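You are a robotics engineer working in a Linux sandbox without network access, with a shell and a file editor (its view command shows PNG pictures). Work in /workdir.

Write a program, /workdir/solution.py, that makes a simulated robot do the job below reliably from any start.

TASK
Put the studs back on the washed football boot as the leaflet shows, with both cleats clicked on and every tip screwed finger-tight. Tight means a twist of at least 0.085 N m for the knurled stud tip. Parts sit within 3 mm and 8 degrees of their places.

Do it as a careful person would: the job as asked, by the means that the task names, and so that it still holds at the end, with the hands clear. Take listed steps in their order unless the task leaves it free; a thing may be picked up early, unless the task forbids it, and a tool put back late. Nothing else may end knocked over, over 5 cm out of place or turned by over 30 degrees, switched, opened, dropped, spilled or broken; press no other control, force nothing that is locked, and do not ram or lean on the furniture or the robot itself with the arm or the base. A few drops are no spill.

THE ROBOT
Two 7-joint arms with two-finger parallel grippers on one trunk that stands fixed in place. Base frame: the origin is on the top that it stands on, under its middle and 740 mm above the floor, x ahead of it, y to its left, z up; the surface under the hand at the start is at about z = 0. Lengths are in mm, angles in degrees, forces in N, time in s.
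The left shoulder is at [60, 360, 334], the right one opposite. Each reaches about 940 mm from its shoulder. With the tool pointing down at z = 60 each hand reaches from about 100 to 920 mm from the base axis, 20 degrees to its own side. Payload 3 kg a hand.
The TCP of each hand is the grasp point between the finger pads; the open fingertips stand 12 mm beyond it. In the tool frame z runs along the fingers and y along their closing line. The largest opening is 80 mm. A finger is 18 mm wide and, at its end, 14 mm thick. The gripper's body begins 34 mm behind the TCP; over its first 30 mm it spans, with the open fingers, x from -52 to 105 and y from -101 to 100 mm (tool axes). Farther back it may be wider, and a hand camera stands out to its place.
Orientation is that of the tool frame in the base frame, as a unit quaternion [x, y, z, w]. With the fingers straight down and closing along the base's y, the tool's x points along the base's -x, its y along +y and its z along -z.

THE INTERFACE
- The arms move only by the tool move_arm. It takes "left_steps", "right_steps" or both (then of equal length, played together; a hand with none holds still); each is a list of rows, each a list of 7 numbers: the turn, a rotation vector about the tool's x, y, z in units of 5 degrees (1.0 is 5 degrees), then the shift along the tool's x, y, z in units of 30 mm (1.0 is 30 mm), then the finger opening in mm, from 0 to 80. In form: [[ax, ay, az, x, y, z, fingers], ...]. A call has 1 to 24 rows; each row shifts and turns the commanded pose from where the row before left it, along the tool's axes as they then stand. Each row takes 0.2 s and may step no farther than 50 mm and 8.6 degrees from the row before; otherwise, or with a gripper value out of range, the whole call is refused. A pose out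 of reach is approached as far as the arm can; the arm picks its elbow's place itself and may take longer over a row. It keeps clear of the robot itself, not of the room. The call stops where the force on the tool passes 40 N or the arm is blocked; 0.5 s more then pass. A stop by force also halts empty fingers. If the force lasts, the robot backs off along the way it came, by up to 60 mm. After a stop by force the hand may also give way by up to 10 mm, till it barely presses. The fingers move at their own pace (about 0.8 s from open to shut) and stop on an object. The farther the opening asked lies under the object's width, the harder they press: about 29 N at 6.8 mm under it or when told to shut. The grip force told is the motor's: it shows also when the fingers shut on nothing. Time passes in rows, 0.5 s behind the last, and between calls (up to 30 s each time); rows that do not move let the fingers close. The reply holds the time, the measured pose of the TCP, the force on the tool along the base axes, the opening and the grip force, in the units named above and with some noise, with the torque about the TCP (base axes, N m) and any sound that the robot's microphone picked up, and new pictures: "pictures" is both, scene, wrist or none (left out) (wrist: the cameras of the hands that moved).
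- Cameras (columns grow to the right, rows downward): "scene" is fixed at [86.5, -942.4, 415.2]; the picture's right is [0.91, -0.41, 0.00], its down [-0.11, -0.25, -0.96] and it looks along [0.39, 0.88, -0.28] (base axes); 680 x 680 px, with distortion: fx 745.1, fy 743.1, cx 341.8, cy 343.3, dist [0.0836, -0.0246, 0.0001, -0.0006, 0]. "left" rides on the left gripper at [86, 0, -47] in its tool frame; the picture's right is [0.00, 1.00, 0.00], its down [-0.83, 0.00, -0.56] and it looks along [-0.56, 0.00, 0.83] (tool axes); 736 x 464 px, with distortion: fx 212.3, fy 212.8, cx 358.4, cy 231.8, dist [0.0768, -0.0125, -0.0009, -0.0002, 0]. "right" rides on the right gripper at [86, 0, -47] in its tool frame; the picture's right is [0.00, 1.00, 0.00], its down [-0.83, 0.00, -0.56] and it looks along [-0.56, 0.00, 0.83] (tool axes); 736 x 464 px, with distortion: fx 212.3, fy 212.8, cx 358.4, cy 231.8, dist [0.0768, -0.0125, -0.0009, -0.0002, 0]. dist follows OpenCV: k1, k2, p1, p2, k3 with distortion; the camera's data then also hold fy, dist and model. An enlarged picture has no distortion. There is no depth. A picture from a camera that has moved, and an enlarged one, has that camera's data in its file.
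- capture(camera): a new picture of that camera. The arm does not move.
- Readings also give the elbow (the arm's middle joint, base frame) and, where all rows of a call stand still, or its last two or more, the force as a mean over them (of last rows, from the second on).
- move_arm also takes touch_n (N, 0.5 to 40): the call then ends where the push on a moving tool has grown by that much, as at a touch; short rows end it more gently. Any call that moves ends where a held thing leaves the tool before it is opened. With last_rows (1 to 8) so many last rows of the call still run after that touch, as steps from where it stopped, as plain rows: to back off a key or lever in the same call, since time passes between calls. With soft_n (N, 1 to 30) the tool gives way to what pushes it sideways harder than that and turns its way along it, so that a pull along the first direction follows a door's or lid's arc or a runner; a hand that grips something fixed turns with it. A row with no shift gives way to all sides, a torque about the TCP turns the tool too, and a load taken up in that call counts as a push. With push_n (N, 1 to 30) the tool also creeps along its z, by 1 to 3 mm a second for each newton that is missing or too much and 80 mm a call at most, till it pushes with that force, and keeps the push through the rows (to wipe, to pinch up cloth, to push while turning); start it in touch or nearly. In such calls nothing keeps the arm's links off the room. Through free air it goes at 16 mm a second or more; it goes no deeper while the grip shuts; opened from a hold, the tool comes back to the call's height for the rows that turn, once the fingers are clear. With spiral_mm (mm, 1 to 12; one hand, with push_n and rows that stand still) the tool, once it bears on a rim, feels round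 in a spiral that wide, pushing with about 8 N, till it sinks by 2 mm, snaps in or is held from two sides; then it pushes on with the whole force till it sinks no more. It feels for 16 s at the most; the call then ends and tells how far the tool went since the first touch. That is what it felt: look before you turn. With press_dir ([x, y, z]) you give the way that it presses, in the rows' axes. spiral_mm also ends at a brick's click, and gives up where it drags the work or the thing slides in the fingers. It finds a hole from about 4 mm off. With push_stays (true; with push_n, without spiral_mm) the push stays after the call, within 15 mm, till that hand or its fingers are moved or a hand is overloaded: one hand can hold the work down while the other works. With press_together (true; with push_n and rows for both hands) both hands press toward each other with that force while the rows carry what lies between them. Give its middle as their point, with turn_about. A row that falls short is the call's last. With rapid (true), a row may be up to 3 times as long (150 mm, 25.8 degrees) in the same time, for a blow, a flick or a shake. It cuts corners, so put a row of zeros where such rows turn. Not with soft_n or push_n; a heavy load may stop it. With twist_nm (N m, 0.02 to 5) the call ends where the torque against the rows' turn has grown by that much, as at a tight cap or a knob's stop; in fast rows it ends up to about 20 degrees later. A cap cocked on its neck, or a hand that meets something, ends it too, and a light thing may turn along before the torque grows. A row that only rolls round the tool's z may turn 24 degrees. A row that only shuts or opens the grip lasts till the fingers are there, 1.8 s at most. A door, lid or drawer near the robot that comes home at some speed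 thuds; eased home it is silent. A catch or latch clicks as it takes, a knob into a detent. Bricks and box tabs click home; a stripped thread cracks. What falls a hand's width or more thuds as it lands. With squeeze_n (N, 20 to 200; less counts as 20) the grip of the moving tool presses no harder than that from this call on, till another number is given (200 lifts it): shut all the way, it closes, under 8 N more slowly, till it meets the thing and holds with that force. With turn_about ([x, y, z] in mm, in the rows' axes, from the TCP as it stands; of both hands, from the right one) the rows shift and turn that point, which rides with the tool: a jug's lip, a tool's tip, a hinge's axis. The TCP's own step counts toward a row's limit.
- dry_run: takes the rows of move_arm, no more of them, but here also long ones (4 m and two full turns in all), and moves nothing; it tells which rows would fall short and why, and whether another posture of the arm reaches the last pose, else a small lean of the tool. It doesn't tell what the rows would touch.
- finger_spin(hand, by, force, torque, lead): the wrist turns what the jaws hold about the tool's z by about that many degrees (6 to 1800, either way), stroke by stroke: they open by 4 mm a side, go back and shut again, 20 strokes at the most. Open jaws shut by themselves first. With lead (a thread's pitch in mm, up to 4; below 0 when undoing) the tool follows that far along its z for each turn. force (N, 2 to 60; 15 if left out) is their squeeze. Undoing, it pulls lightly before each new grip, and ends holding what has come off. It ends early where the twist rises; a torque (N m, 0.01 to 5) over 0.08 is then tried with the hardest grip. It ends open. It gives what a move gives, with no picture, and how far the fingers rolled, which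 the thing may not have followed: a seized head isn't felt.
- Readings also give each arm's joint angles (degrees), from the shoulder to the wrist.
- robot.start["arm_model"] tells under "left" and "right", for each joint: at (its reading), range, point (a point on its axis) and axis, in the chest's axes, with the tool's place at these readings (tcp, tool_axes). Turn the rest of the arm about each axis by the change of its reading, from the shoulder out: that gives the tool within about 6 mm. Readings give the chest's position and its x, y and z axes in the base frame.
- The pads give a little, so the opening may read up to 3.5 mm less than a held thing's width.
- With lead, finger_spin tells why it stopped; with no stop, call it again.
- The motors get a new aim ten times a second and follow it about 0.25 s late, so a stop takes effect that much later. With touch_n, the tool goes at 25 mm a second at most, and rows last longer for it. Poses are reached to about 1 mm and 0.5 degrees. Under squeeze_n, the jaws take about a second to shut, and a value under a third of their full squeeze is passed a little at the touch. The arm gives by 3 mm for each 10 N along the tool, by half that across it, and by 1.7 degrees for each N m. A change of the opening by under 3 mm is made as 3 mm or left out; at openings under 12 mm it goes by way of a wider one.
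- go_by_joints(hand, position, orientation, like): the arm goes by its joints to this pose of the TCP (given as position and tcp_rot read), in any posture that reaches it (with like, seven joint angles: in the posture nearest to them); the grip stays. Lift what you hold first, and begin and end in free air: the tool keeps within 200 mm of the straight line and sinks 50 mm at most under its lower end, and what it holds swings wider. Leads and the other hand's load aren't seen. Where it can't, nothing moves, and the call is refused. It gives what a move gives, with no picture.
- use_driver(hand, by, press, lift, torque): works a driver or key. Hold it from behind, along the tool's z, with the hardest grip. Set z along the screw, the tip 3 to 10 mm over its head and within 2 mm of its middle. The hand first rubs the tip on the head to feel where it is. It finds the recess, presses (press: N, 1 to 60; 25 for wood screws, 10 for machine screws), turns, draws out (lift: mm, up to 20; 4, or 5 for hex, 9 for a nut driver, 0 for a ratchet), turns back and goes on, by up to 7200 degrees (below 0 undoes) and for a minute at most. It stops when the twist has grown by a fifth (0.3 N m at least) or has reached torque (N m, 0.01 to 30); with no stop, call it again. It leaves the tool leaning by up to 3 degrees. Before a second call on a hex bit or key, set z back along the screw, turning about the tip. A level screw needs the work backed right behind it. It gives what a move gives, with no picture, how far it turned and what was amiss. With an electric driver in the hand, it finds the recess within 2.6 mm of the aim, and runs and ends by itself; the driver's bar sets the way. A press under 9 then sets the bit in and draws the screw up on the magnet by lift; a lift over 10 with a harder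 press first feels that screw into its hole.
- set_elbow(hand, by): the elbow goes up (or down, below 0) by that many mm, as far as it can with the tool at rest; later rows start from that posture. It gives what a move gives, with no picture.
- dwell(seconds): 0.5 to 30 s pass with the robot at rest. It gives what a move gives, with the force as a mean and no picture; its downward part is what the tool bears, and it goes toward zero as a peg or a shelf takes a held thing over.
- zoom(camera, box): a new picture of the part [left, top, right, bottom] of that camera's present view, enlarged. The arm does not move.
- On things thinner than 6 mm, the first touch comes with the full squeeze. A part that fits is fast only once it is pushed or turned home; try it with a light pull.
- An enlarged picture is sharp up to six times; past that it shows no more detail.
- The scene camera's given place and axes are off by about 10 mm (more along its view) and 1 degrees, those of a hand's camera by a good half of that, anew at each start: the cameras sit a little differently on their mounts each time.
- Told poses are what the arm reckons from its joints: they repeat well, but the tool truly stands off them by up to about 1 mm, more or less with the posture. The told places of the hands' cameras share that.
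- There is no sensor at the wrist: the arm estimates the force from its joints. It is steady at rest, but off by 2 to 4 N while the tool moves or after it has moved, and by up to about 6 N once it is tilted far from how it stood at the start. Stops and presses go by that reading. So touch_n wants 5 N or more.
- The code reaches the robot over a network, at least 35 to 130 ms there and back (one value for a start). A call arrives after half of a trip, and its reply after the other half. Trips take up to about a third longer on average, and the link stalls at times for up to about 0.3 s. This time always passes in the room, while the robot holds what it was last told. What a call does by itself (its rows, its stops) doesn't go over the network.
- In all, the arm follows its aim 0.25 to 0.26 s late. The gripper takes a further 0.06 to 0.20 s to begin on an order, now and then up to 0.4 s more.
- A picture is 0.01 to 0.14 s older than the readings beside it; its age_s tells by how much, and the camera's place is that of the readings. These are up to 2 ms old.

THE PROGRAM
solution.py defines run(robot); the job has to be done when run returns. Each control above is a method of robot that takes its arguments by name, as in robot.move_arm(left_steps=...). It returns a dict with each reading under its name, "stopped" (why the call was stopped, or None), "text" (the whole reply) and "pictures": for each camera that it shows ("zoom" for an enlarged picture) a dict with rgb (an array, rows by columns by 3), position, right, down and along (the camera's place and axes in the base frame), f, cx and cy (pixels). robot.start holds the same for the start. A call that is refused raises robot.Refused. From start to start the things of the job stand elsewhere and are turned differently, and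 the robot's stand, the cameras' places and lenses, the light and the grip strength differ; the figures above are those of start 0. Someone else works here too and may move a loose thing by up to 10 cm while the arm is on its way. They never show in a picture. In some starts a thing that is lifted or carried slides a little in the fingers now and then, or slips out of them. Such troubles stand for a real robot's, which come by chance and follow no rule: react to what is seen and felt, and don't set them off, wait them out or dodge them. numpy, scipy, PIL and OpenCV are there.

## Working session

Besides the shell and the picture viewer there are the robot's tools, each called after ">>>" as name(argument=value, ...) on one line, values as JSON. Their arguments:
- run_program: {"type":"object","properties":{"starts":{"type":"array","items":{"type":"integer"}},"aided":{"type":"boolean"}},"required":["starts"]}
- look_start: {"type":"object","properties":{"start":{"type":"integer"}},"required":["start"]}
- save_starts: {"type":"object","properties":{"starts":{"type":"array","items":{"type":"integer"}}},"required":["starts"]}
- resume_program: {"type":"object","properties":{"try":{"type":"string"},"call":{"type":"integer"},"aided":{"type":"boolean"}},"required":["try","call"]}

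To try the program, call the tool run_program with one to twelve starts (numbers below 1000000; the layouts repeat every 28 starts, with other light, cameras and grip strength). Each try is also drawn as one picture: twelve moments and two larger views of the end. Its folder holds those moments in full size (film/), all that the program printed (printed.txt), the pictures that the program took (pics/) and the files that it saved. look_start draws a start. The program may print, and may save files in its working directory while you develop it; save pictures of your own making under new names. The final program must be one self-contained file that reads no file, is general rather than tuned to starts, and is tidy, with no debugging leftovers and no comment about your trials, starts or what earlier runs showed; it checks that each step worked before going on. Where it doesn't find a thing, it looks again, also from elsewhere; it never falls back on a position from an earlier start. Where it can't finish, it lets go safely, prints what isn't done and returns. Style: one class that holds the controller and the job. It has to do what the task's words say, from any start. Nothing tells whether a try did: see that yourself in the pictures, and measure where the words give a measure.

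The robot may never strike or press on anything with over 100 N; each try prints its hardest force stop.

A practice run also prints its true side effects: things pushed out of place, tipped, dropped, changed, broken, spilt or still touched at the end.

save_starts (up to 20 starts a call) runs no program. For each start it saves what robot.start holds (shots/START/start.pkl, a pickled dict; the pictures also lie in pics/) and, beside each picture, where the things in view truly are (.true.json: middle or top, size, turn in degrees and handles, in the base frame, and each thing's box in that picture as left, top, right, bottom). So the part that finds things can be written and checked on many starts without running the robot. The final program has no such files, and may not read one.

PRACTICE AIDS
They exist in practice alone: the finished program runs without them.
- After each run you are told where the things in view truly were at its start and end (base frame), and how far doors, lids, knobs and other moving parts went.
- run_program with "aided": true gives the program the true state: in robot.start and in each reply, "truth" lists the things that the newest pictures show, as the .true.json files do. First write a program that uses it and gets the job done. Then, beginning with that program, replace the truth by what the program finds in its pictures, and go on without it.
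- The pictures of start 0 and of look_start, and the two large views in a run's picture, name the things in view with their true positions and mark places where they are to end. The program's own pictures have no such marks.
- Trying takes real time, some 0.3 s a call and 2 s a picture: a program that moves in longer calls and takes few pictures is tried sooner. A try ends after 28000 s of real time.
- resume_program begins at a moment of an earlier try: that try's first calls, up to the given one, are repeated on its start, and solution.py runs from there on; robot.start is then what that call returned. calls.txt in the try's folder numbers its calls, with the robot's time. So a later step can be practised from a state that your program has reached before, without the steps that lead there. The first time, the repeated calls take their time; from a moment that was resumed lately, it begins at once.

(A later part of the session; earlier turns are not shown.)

View /workdir/v/a.png

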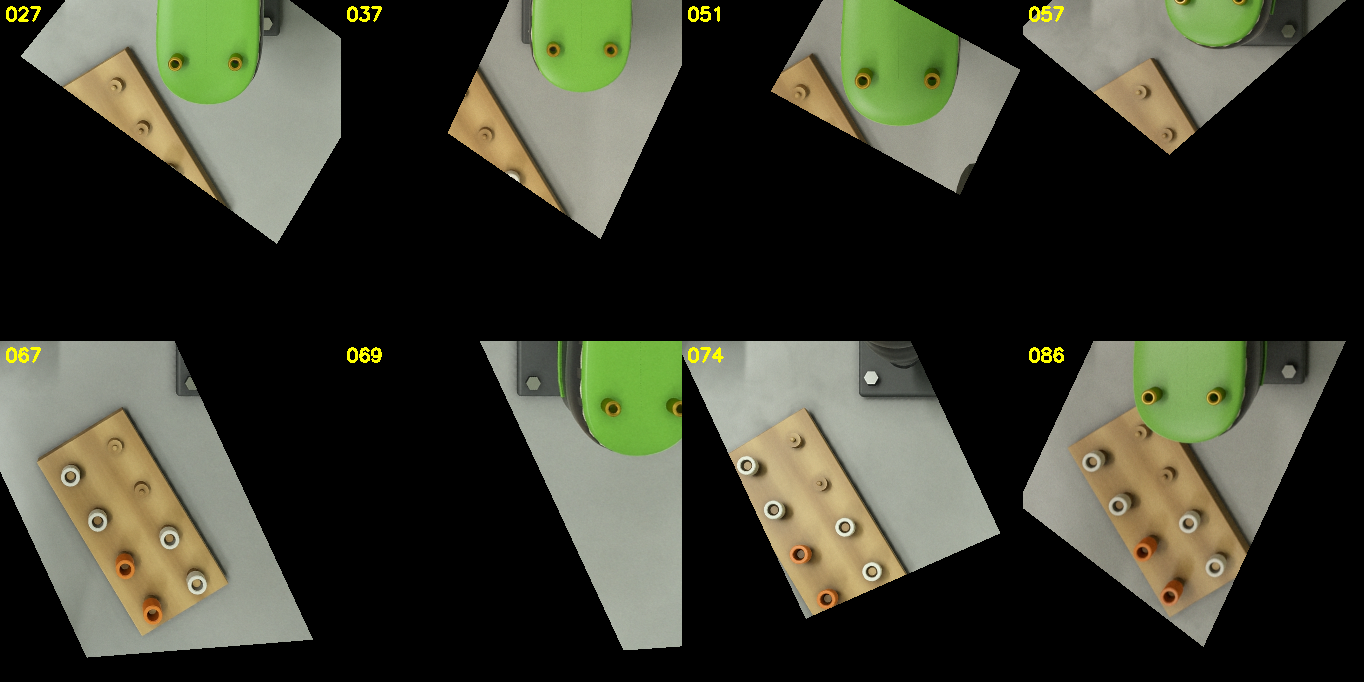

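```bash
cd /workdir && wc -l job.py && sed -n 1,420p job.py
```

```text
1547 job.py
"""Puts the cleats, collars and tips back on a football boot that stands sole up.

Lengths are in mm, angles in degrees; places are in the base frame unless a name says otherwise.
"""
import itertools

import cv2
import numpy as np
from scipy.optimize import least_squares, minimize
from scipy.spatial import ConvexHull
from scipy.spatial.distance import cdist
from scipy.spatial.transform import Rotation

HANDS = ("left", "right")
UP = np.array([0.0, 0.0, 1.0])

# The arms: link offsets in each link's own axes, and the signs that mirror the left arm's joints.
UPPER_ARM = np.array([82.5, 0.0, 316.0])
FOREARM = np.array([-82.5, 0.0, 384.0])
WRIST = np.array([-88.0, 0.0, 207.0])
MIRROR = {"left": np.array([-1, 1, -1, 1, -1, 1, -1]), "right": np.ones(7)}
FINGERTIP = 12.0
PARKED = np.array([0.0, -40, 0, 65, 0, 90, -30])
# Balls (x, y, z, radius) that enclose a hand with its camera, in the tool frame.
PALM = np.array([[0, y, z, 48] for y in (-65, 0, 65) for z in (-60, -110)]
                + [[0, -35, -10, 32], [0, 35, -10, 32], [90, 0, -67, 24], [50, 0, -80, 24]], float)

# The leaflet: the lean of its face, and its green drawings as (across, up the face, half width, half height).
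LEAFLET_LEAN = np.radians(63.0)
DRAWINGS = np.array([[152, 197, 46, 19], [58, 182, 48, 27], [-67, 174, 37, 23], [-173, 170, 24, 23],
                     [134, 51, 68, 30], [32, 39, 38, 27], [-53, 74, 48, 20], [-151, 68, 47, 16]])

# The wooden boards and the plate of the boot's stand: length, width and height, and the level that parts stand on.
BOARDS = {"peg board": (200, 100, 12, 16), "block": (150, 100, 18, 18)}
PLATE = (100, 154, 10, 10)

# The boot, from its middle, with the heel toward +y: its seats, the height of a bush's rim and of the sole, the
# stand's bolts, and sections of its body as (y, half width, level where it narrows, underside, half width there).
BUSHES = np.array([[-21, 91, 150.0], [21, 91, 150.0], [-28, -5, 146.4], [28, -5, 146.4],
                   [-29, -50, 146.4], [29, -50, 146.4]])
PEGS = np.array([[0, -27, 147.3], [-3, -90, 147.3]])
RIM = 1.1
SOLE = 141.0
BOLTS = np.array([[x, y, 12] for x in (-38, 38) for y in (-9, 119)])
SECTIONS = [(-131, 8, 115, 110, 4), (-120, 25, 116, 105, 14), (-100, 38, 118, 97, 16), (-70, 46, 116, 86, 18),
            (-45, 48, 112, 75, 20), (-20, 46, 106, 63, 20), (10, 43, 98, 41, 18), (80, 39, 98, 42, 23),
            (100, 37, 98, 42, 20), (115, 29, 98, 43, 13), (125, 16, 100, 55, 6), (130, 6, 100, 95, 3)]

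# The leaflet's steps, in their order.
STEPS = [(kind, seat) for kind, seats in (("cleat", PEGS), ("orange", BUSHES[:2]), ("tip", BUSHES[:2]),
                                          ("white", BUSHES[2:]), ("tip", BUSHES[2:])) for seat in seats]
NAMES = {"cleat": "cleat", "orange": "orange collar", "white": "white collar", "tip": "tip"}
# How far the top of each part stands over its seat's top when it is home.
TOPS = {"cleat": 10.0, "orange": 4.1, "white": 4.1, "tip": 14.5}
# Screwing: the thread's pitch, and the twists (N m) that are asked for, the second if the fingers slip at the first.
PITCH = 0.8
TWISTS = (0.105, 0.09)
# Grips at the table: tilts of the tool, veerings of the way out of a cramped one, and the most that a roomy one costs.
TILTS = (0, 8, -8, 16, -16, 24, -24, -30, 30, -36, 37, 44, 47, 50, 55, 60)
VEERS = [size * np.array([x, y, 0]) for size in (0.15, 0.4) for x in (-1, 0, 1) for y in (-1, 0, 1)]
ROOMY = 4.0
# Places to look down on, from the boot's middle, in rounds.
LOOKOUTS = [np.array([[-100, 0], [70, 250], [120, 0], [70, -250]]),
            np.array([[-90, 170], [170, 150], [170, -150], [-90, -170]]),
            np.array([[20, 430], [230, 380], [300, 100], [20, -430]])]

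# The parts: (radius, height) outlines about their middles; the tilts at which they can rest; the height of the
# body that the pads take; how far above a standing part's foot the fingertips stay; the opening that they read.
SHAPES = {
    "cleat": {"profile": np.array([[0, -1], [3.2, -1], [3.2, -7], [6.5, -7], [6.95, -6.5], [6.95, 1], [4.3, 6.95],
                                   [0, 6.95]]),
              "tilts": (0, 90, 113, 180), "grip": -3.0, "fingertips": 1.5, "width": 12.8},
    "orange": {"profile": np.array([[5.5, -4.3], [6.2, -5], [8.3, -5], [8.95, -4.3], [8.95, 4.3], [8.3, 5], [6.2, 5],
                                    [5.5, 4.3]]),
               "tilts": (0, 90), "grip": 0.0, "fingertips": 2.0, "width": 16.7},
    "white": {"profile": np.array([[5.5, -2.8], [6.2, -3.5], [8.3, -3.5], [8.95, -2.8], [8.95, 2.8], [8.3, 3.5],
                                   [6.2, 3.5], [5.5, 2.8]]),
              "tilts": (0, 90), "grip": 0.0, "fingertips": 1.3, "width": 16.7},
    "tip": {"profile": np.array([[0, -8], [2.45, -8], [2.45, -2.5], [6.85, -2.5], [6.85, 5.5], [4.4, 8], [0, 8]]),
            "tilts": (0, 51, 90, 135, 180), "grip": 1.5, "fingertips": 6.8, "width": 12.6},
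}


class Trouble(Exception):
    """A step did not work."""


class BootJob:
    """The controller of both arms and the job."""

    def __init__(self, robot):
        self.robot = robot
        self.state = robot.start
        model = robot.start["arm_model"]
        self.shoulder = {h: np.add(robot.start["chest position"], model[h]["point"][1]) for h in HANDS}
        self.limits = {h: np.array(model[h]["range"], float) for h in HANDS}
        self.opening = dict.fromkeys(HANDS, 80.0)
        self.mount = {h: np.zeros(6) for h in HANDS}
        self.lens = {h: self.lens_in_tool(h) for h in HANDS}
        self.tint = {h: np.ones(3, np.float32) for h in HANDS}
        self.sole = {}
        self.boot = None
        self.leaflet = None
        self.boards = {}
        self.loose = []
        self.blanks = []
        self.lost = []
        self.failed = []
        self.memo = {}
        self.done = {}
        self.snapped = False
        self.underway = None
        self.held = dict.fromkeys(HANDS)
        self.inside = dict.fromkeys(HANDS)
        self.shell = self.gripper_shell()
        self.hulls = self.hull_planes(SECTIONS[:6]), self.hull_planes(SECTIONS[5:])

    # ------------------------------------------------------------------ geometry

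    @staticmethod
    def turn(axis, degrees):
        """Rotation matrices about the axis 0, 1 or 2, for an angle or an array of angles."""
        angle = np.radians(np.asarray(degrees, float))
        i, j = (axis + 1) % 3, (axis + 2) % 3
        matrix = np.zeros(angle.shape + (3, 3))
        matrix[..., axis, axis] = 1
        matrix[..., i, i] = matrix[..., j, j] = np.cos(angle)
        matrix[..., j, i] = np.sin(angle)
        matrix[..., i, j] = -np.sin(angle)
        return matrix

    def attitude(self, yaw, tilt=0.0, bank=0.0):
        """The tool pointing down, turned by yaw, tilted about its closing line (above 0 lifts the camera) and banked."""
        return self.turn(2, yaw) @ self.turn(1, 180 + tilt) @ self.turn(0, bank)

    @staticmethod
    def unit(vector):
        return vector / np.maximum(np.linalg.norm(vector, axis=-1, keepdims=True), 1e-9)

    @staticmethod
    def angle_between(first, second):
        return np.degrees(Rotation.from_matrix(first.T @ second).magnitude())

    # ------------------------------------------------------------------ kinematics

    def links(self, hand, joints):
        """Places of elbow, wrist and TCP, and the axes of each link, for rows of joint angles."""
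        angles = np.atleast_2d(joints) * MIRROR[hand]
        axes = list(itertools.accumulate((self.turn(2 - k % 2, angles[:, k]) for k in range(7)), np.matmul))
        elbow = self.shoulder[hand] + axes[2] @ UPPER_ARM
        wrist = elbow + axes[3] @ FOREARM
        return elbow, wrist, wrist + axes[5] @ WRIST, axes

    def postures(self, hand, place, axes, margin=5.0):
        """Rows of joint angles that reach a pose, found for a fine series of angles of the last joint."""
        last = np.arange(-209.0, 209.0, 1.5)
        sixth = axes @ self.turn(2, -last)
        reach = place - sixth @ WRIST - self.shoulder[hand]
        upper, fore = np.linalg.norm(UPPER_ARM), np.linalg.norm(FOREARM)
        straight = np.arctan2(UPPER_ARM[0], UPPER_ARM[2]) - np.arctan2(FOREARM[0], FOREARM[2])
        found = []
        with np.errstate(invalid="ignore"):
            bend = np.degrees(straight + np.arccos(((reach ** 2).sum(1) - upper ** 2 - fore ** 2) / (2 * upper * fore)))
            in_fourth = self.turn(1, -bend) @ UPPER_ARM + FOREARM
            in_sixth = np.einsum("nji,nj->ni", sixth, reach)
            sine = np.degrees(np.arcsin(-in_sixth[:, 1] / in_fourth[:, 0]))
            for roll in (sine, 180 - sine):
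                pitch = np.degrees(np.arctan2(in_fourth[:, 0] * np.cos(np.radians(roll)), in_fourth[:, 2])
                                   - np.arctan2(in_sixth[:, 0], in_sixth[:, 2]))
                third = sixth @ self.turn(1, -pitch) @ self.turn(2, -roll) @ self.turn(1, -bend)
                for sign in (1, -1):
                    first_three = np.degrees([np.arctan2(sign * third[:, 1, 2], sign * third[:, 0, 2]),
                                              sign * np.arccos(third[:, 2, 2]),
                                              np.arctan2(sign * third[:, 2, 1], -sign * third[:, 2, 0])])
                    angles = (np.array([*first_three, bend, roll, pitch]).T + 180) % 360 - 180
                    found.append(np.c_[angles, last] * MIRROR[hand])
        found = np.vstack(found)
        low, high = self.limits[hand].T
        return found[((found > low + margin) & (found < high - margin)).all(1)]

    def strain(self, hand, joints):
        """How awkward postures are: a swung elbow, a rolled forearm and joints near their limits count."""
        joints = np.atleast_2d(joints)
        low, high = self.limits[hand].T
        room = np.minimum(joints - low, high - joints)
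        near = (np.clip(1 - room / [25, 25, 25, 14, 25, 25, 30], 0, None) ** 2).sum(1)
        return (joints[:, 0] / 150) ** 4 + (joints[:, 2] / 70) ** 2 + (joints[:, 4] / 70) ** 2 + 4 * near

    def follow(self, hand, joints, poses):
        """The postures that carry one posture on through nearby poses, till a limit is in the way."""
        chain = [joints]
        low, high = self.limits[hand].T
        for place, goal in poses:
            for _ in range(3):
                elbow, wrist, tcp, axes = self.links(hand, joints)
                hinges = np.array([axes[k][0][:, 2 - k % 2] for k in range(7)]) * MIRROR[hand][:, None]
                levers = tcp - np.vstack([[self.shoulder[hand]] * 3, elbow, wrist, wrist, tcp])
                jacobian = np.c_[np.cross(hinges, levers), 300 * hinges].T
                miss = np.r_[place - tcp[0], 300 * Rotation.from_matrix(goal @ axes[6][0].T).as_rotvec()]
                joints = joints + np.degrees(np.linalg.pinv(jacobian) @ miss)
            if np.linalg.norm(miss) > 1 or (joints < low + 3).any() or (joints > high - 3).any() \
                    or abs(joints - chain[-1]).max() > 15:
                break
            chain.append(joints)
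        return np.array(chain)

    # ------------------------------------------------------------------ clearances

    @staticmethod
    def box_points(low, high, spacing):
        """Points on the faces of a box."""
        counts = [int(np.ceil((b - a) / spacing)) + 1 for a, b in zip(low, high)]
        grid = np.array(list(itertools.product(*map(np.linspace, low, high, counts))))
        return grid[((grid == low) | (grid == high)).any(1)]

    def gripper_shell(self):
        """Points on the gripper's body, its fittings and its camera, in the tool frame."""
        body = self.box_points([-1, -102, -104], [1, 102, -34], 14)
        body = np.vstack([np.c_[share * np.interp(body[:, 2], [-104, -34], [30, 20]), body[:, 1:]][
            (abs(share) == 1) | (body[:, 2] == -34) | (abs(body[:, 1]) == 102)] for share in (-1, -0.33, 0.33, 1)])
        camera = self.box_points([-13, -14, -13], [13, 14, 13], 13) @ self.turn(1, 34) + [91.5, 0, -67.5]
        rod = np.linspace([30, 0, -90], [80, 0, -68], 5)
        flange = [[45 * np.cos(a), 45 * np.sin(a), z] for a in np.radians(range(0, 360, 20)) for z in (-107, -125, -143, -160)]
        return np.unique(np.vstack([body, camera, rod, flange, self.box_points([-53, -17, -81], [-31, 17, -45], 12),
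                                    self.box_points([-42, -91, -145], [42, -45, -108], 23),
                                    self.box_points([-6, 45, -128], [6, 104, -104], 20)]), axis=0)

    def hand_points(self, opening):
        """Points on the whole hand at this opening, in the tool frame."""
        finger = np.vstack([self.box_points([-9, 0, -6], [9, 14.5, FINGERTIP], 9),
                            self.box_points([-10, 10, -34], [10, 26, -20], 20), [[-10, 21, -13], [10, 21, -13]]])
        finger = finger + [0, opening / 2, 0]
        return np.vstack([self.shell, finger, finger * [1, -1, 1]])

    def arm_balls(self, hand, joints):
        """Balls that enclose the moving links: their middles for each posture, and their radii."""
        elbow, wrist, tcp, axes = self.links(hand, joints)
        shoulder = np.broadcast_to(self.shoulder[hand], elbow.shape)
        layout = [(shoulder, 1, [0, 55, 0], 68), (shoulder, 1, [0, -55, 0], 68), (shoulder, 1, [0, 0, 100], 72),
                  (shoulder, 2, [0, 0, 190], 68), (shoulder, 2, [35, 0, 255], 72),
                  (elbow, 3, [0, 50, 0], 64), (elbow, 3, [0, -50, 0], 64), (elbow, 3, [-55, 0, 65], 72),
                  (wrist, 4, [0, 0, -255], 64), (wrist, 4, [0, 0, -190], 66),
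                  *[(wrist, 4, [0, y, z], 50) for y in (-65, 0, 65) for z in (-130, -65)],
                  *[(wrist, 4, [0, y, 0], 50) for y in (-75, -30, 30, 75)],
                  (wrist, 5, [-44, 0, 0], 52), (tcp, 6, [0, 0, -190], 50), (tcp, 6, [0, 0, -235], 50)]
        return (np.stack([origin + axes[link] @ offset for origin, link, offset, _ in layout], axis=1),
                np.array([radius for *_, radius in layout], float))

    @staticmethod
    def box_distance(points, low, high):
        beyond = np.maximum(np.subtract(low, points), np.subtract(points, high))
        return np.linalg.norm(np.maximum(beyond, 0), axis=-1) + np.minimum(beyond.max(-1), 0)

    @staticmethod
    def rod_distance(points, start, end, radius):
        start, span = np.asarray(start, float), np.subtract(end, start)
        share = np.clip((points - start) @ span / (span @ span), 0, 1)
        return np.linalg.norm(points - start - share[..., None] * span, axis=-1) - radius

    def local(self, points, pose):
        """Points in the frame of a thing that stands on the table at (x, y, yaw)."""
        return (points - [pose[0], pose[1], 0]) @ self.turn(2, pose[2])

    def placed(self, points, pose):
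        """Points of a thing's own frame in the base frame."""
        return points @ self.turn(2, -pose[2]) + [pose[0], pose[1], 0]

    @staticmethod
    def hull_planes(sections):
        """The planes that bound the boot's body between these sections."""
        corners = [(side * x, y, z) for y, width, level, underside, narrow in sections for side in (-1, 1)
                   for x, z in ((width, SOLE), (width, level), (narrow, underside))]
        return np.unique(ConvexHull(corners).equations.round(3), axis=0)

    def boot_distance(self, points):
        """Distance to the boot and its post."""
        own = self.local(points, self.boot)
        found = np.minimum(self.box_distance(own, [-48, -131, 41], [48, 130, SOLE]),
                           self.box_distance(own, [-10, 49, 0], [10, 81, 60]))
        near = own[found < 30]
        body = np.min([(near @ planes[:, :3].T + planes[:, 3]).max(1) for planes in self.hulls], axis=0)
        found[found < 30] = np.maximum(found[found < 30], np.minimum(body, self.box_distance(near, [-10, 49, 0], [10, 81, 60])))
        return found

    def stud_distance(self, points):
        """Distance to the space that the studs take up."""
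        if self.boot is None:
            return np.full(points.shape[:-1], 99.0)
        return self.box_distance(self.local(points, self.boot), [-38, -100, 140], [38, 100, 164])

    def leaflet_distance(self, points):
        """Distance to the leaflet, taken as a solid wedge whose face rises from the frame's y axis."""
        own = self.local(points, self.leaflet)
        face = own[..., 2] * np.cos(LEAFLET_LEAN) - own[..., 0] * np.sin(LEAFLET_LEAN)
        return np.maximum(face, self.box_distance(own, [0, -212, -20], [200, 212, 267]))

    def room_distance(self, points):
        """Distance to the tall things: wall, camera mast, arm bases, boot and leaflet."""
        found = [self.rod_distance(points, [-10, 0, 0], [-10, 0, 40], 62),
                 self.box_distance(points, [-125, -30, 80], [68, 30, 112]),
                 self.rod_distance(points, [-20, 0, 110], [-200, 0, 800], 30),
                 self.box_distance(points, [-260, -90, 800], [-50, 90, 1000])]
        if self.boot is not None:
            found += [self.boot[0] + 480 - points[..., 0], self.boot_distance(points),
                      np.maximum(self.boot[1] + 720 - points[..., 1], points[..., 2] - 280)]
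        if self.leaflet is not None:
            found.append(self.leaflet_distance(points))
        else:
            found.append(np.maximum(points[..., 2] - 275, 330 - points[..., 0]))
        return np.minimum.reduce(found)

    def base_distance(self, hand, points):
        """Distance to the fixed foot and the column of an arm."""
        x, y, z = self.shoulder[hand]
        return np.minimum(self.rod_distance(points, [x, y, 0], [x, y, z], 70),
                          self.box_distance(points, [x - 155, y - 97, -20], [x - 15, y + 97, 25]))

    def base_room(self, points):
        """Distance to the space that the robot keeps free of hands around the bases of its arms."""
        return np.minimum(*(self.base_distance(hand, points) for hand in HANDS)) - 33

    def slabs(self):
        """The poses and sizes of the boards and of the plate of the boot's stand."""
        plate = np.r_[self.placed(np.array([0, 55, 0]), self.boot)[:2], self.boot[2]]
        return [(pose, BOARDS[name]) for name, pose in self.boards.items()] + [(plate, PLATE)]

    def low_distance(self, points, spare=None):
        """Distance to the slabs, the stand's bolts and the small parts, but for those at the spared place."""
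        small = [part["at"] for part in self.loose if spare is None or np.linalg.norm((part["at"] - spare)[:2]) > 9]
        small = np.vstack([*small, self.placed(BOLTS - 4 * UP, self.boot)])
        found = [cdist(points.reshape(-1, 3), small).min(1).reshape(points.shape[:-1]) - 10]
        for pose, size in self.slabs():
            half = np.divide(size[:3], [2, 2, 1])
            found.append(self.box_distance(self.local(points, pose), -half, half))
        return np.minimum.reduce(found)

    def hand_clearance(self, places, axes, opening):
        """The least distance of the hand to the tall things and the arm bases, for each pose."""
        points = np.einsum("nij,kj->nki", axes, self.hand_points(opening)) + places[:, None]
        return np.minimum(self.room_distance(points), self.base_room(points)).min(1)

    def arm_clearance(self, hand, joints, partner):
        """The least distance of the arm's links to the room, the robot and the other arm, for each posture."""
        balls, radii = self.arm_balls(hand, joints)
        _, _, tcp, axes = self.links(hand, joints)
        other = self.other(hand)
        gaps = [(np.minimum.reduce([self.room_distance(balls), self.stud_distance(balls) - 10, balls[..., 2] - 25,
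                                    self.base_distance(other, balls) - 15]) - radii).min(1),
                (self.base_distance(hand, balls[:, 10:]) - 15 - radii[10:]).min(1)]
        palm = np.einsum("nij,kj->nki", axes[6], PALM[:, :3]) + tcp[:, None]
        gaps.append(self.ball_gap(palm, PALM[:, 3], balls[:, :5], radii[:5]) + 15)
        gaps.append(self.ball_gap(*self.all_balls(hand, joints), *self.all_balls(other, partner)) - 10)
        return np.minimum.reduce(gaps)

    def all_balls(self, hand, joints):
        """Balls that enclose the arm and its hand."""
        balls, radii = self.arm_balls(hand, joints)
        _, _, tcp, axes = self.links(hand, joints)
        palm = np.einsum("nij,kj->nki", axes[6], PALM[:, :3]) + tcp[:, None]
        return np.concatenate([balls, palm], axis=1), np.r_[radii, PALM[:, 3]]

    @staticmethod
    def ball_gap(first, first_radii, second, second_radii):
        gaps = np.linalg.norm(first[:, :, None] - second[:, None], axis=-1) - first_radii[:, None] - second_radii
        return gaps.min((1, 2))

    def free_air(self, hand, joints):
        """The clearance of arm, hand and load on a journey, for each posture."""
        _, _, tcp, axes = self.links(hand, joints)
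        points = np.einsum("nij,kj->nki", axes[6], self.hand_points(self.opening[hand])[::3]) + tcp[:, None]
        points = np.concatenate([points, (tcp + 24 * axes[6][:, :, 2])[:, None]], axis=1)
        gaps = [self.room_distance(points), self.stud_distance(points), self.base_room(points), points[..., 2] - 15]
        return np.minimum(np.minimum.reduce(gaps).min(1), self.arm_clearance(hand, joints, self.joints(self.other(hand))))

    # ------------------------------------------------------------------ moves

    @staticmethod
    def other(hand):
        return HANDS[hand == "left"]

    def joints(self, hand):
        return np.array(self.state[f"{hand}_joint angles"], float)

    def pose(self, hand):
        return (np.array(self.state[f"{hand}_position"], float),
                Rotation.from_quat(self.state[f"{hand}_tcp_rot"]).as_matrix())

    def call(self, control, **arguments):
        """Runs a control that moves the robot, keeps its readings, and notices a snap or a part that slips out."""
        self.state = getattr(self.robot, control)(**arguments)
        self.snapped |= any(line.startswith("heard") and ("snap" in line or "click" in line)
                            for line in self.state["text"].splitlines())
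        for hand, held in self.held.items():
            if held and self.state[f"{hand}_width"] < 6:
                self.held[hand] = None
                self.lost.append(self.pose(hand)[0])
                raise Trouble(f"the {NAMES[held['kind']]} slipped out of the fingers")
        return self.state

    def route(self, hand, goal):
        """Postures that lead to the goal through free air: two trees grow toward each other from the journey's ends."""
        ends = np.array([self.joints(hand), goal])
        end_gaps = self.free_air(hand, ends)

        def farthest(first, second):
            path = np.linspace(first, second, int(abs(second - first).max() / 2.5) + 2)
            near_ends = end_gaps - 2 + margin / 50 * np.maximum(abs(path[:, None] - ends).max(2) - 5, 0)
            for start in range(0, len(path), 12):
                tight = self.free_air(hand, path[start:start + 12]) < np.minimum(near_ends[start:start + 12].min(1), margin)
                if tight.any():
                    return path[max(start + tight.argmax() - 2, 0)]
            return second

        def grown(tree, aim):
            branch = min(tree, key=lambda branch: np.linalg.norm((branch[-1] - aim) * [1, 1, 1, 1, 1, 1, 0.3]))
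            tree.append(branch + [farthest(branch[-1], aim)])
            return tree[-1]

        dice = np.random.default_rng(len(self.failed))
        for margin, rounds in ((25, 80), (14, 200), (8, 400)):
```

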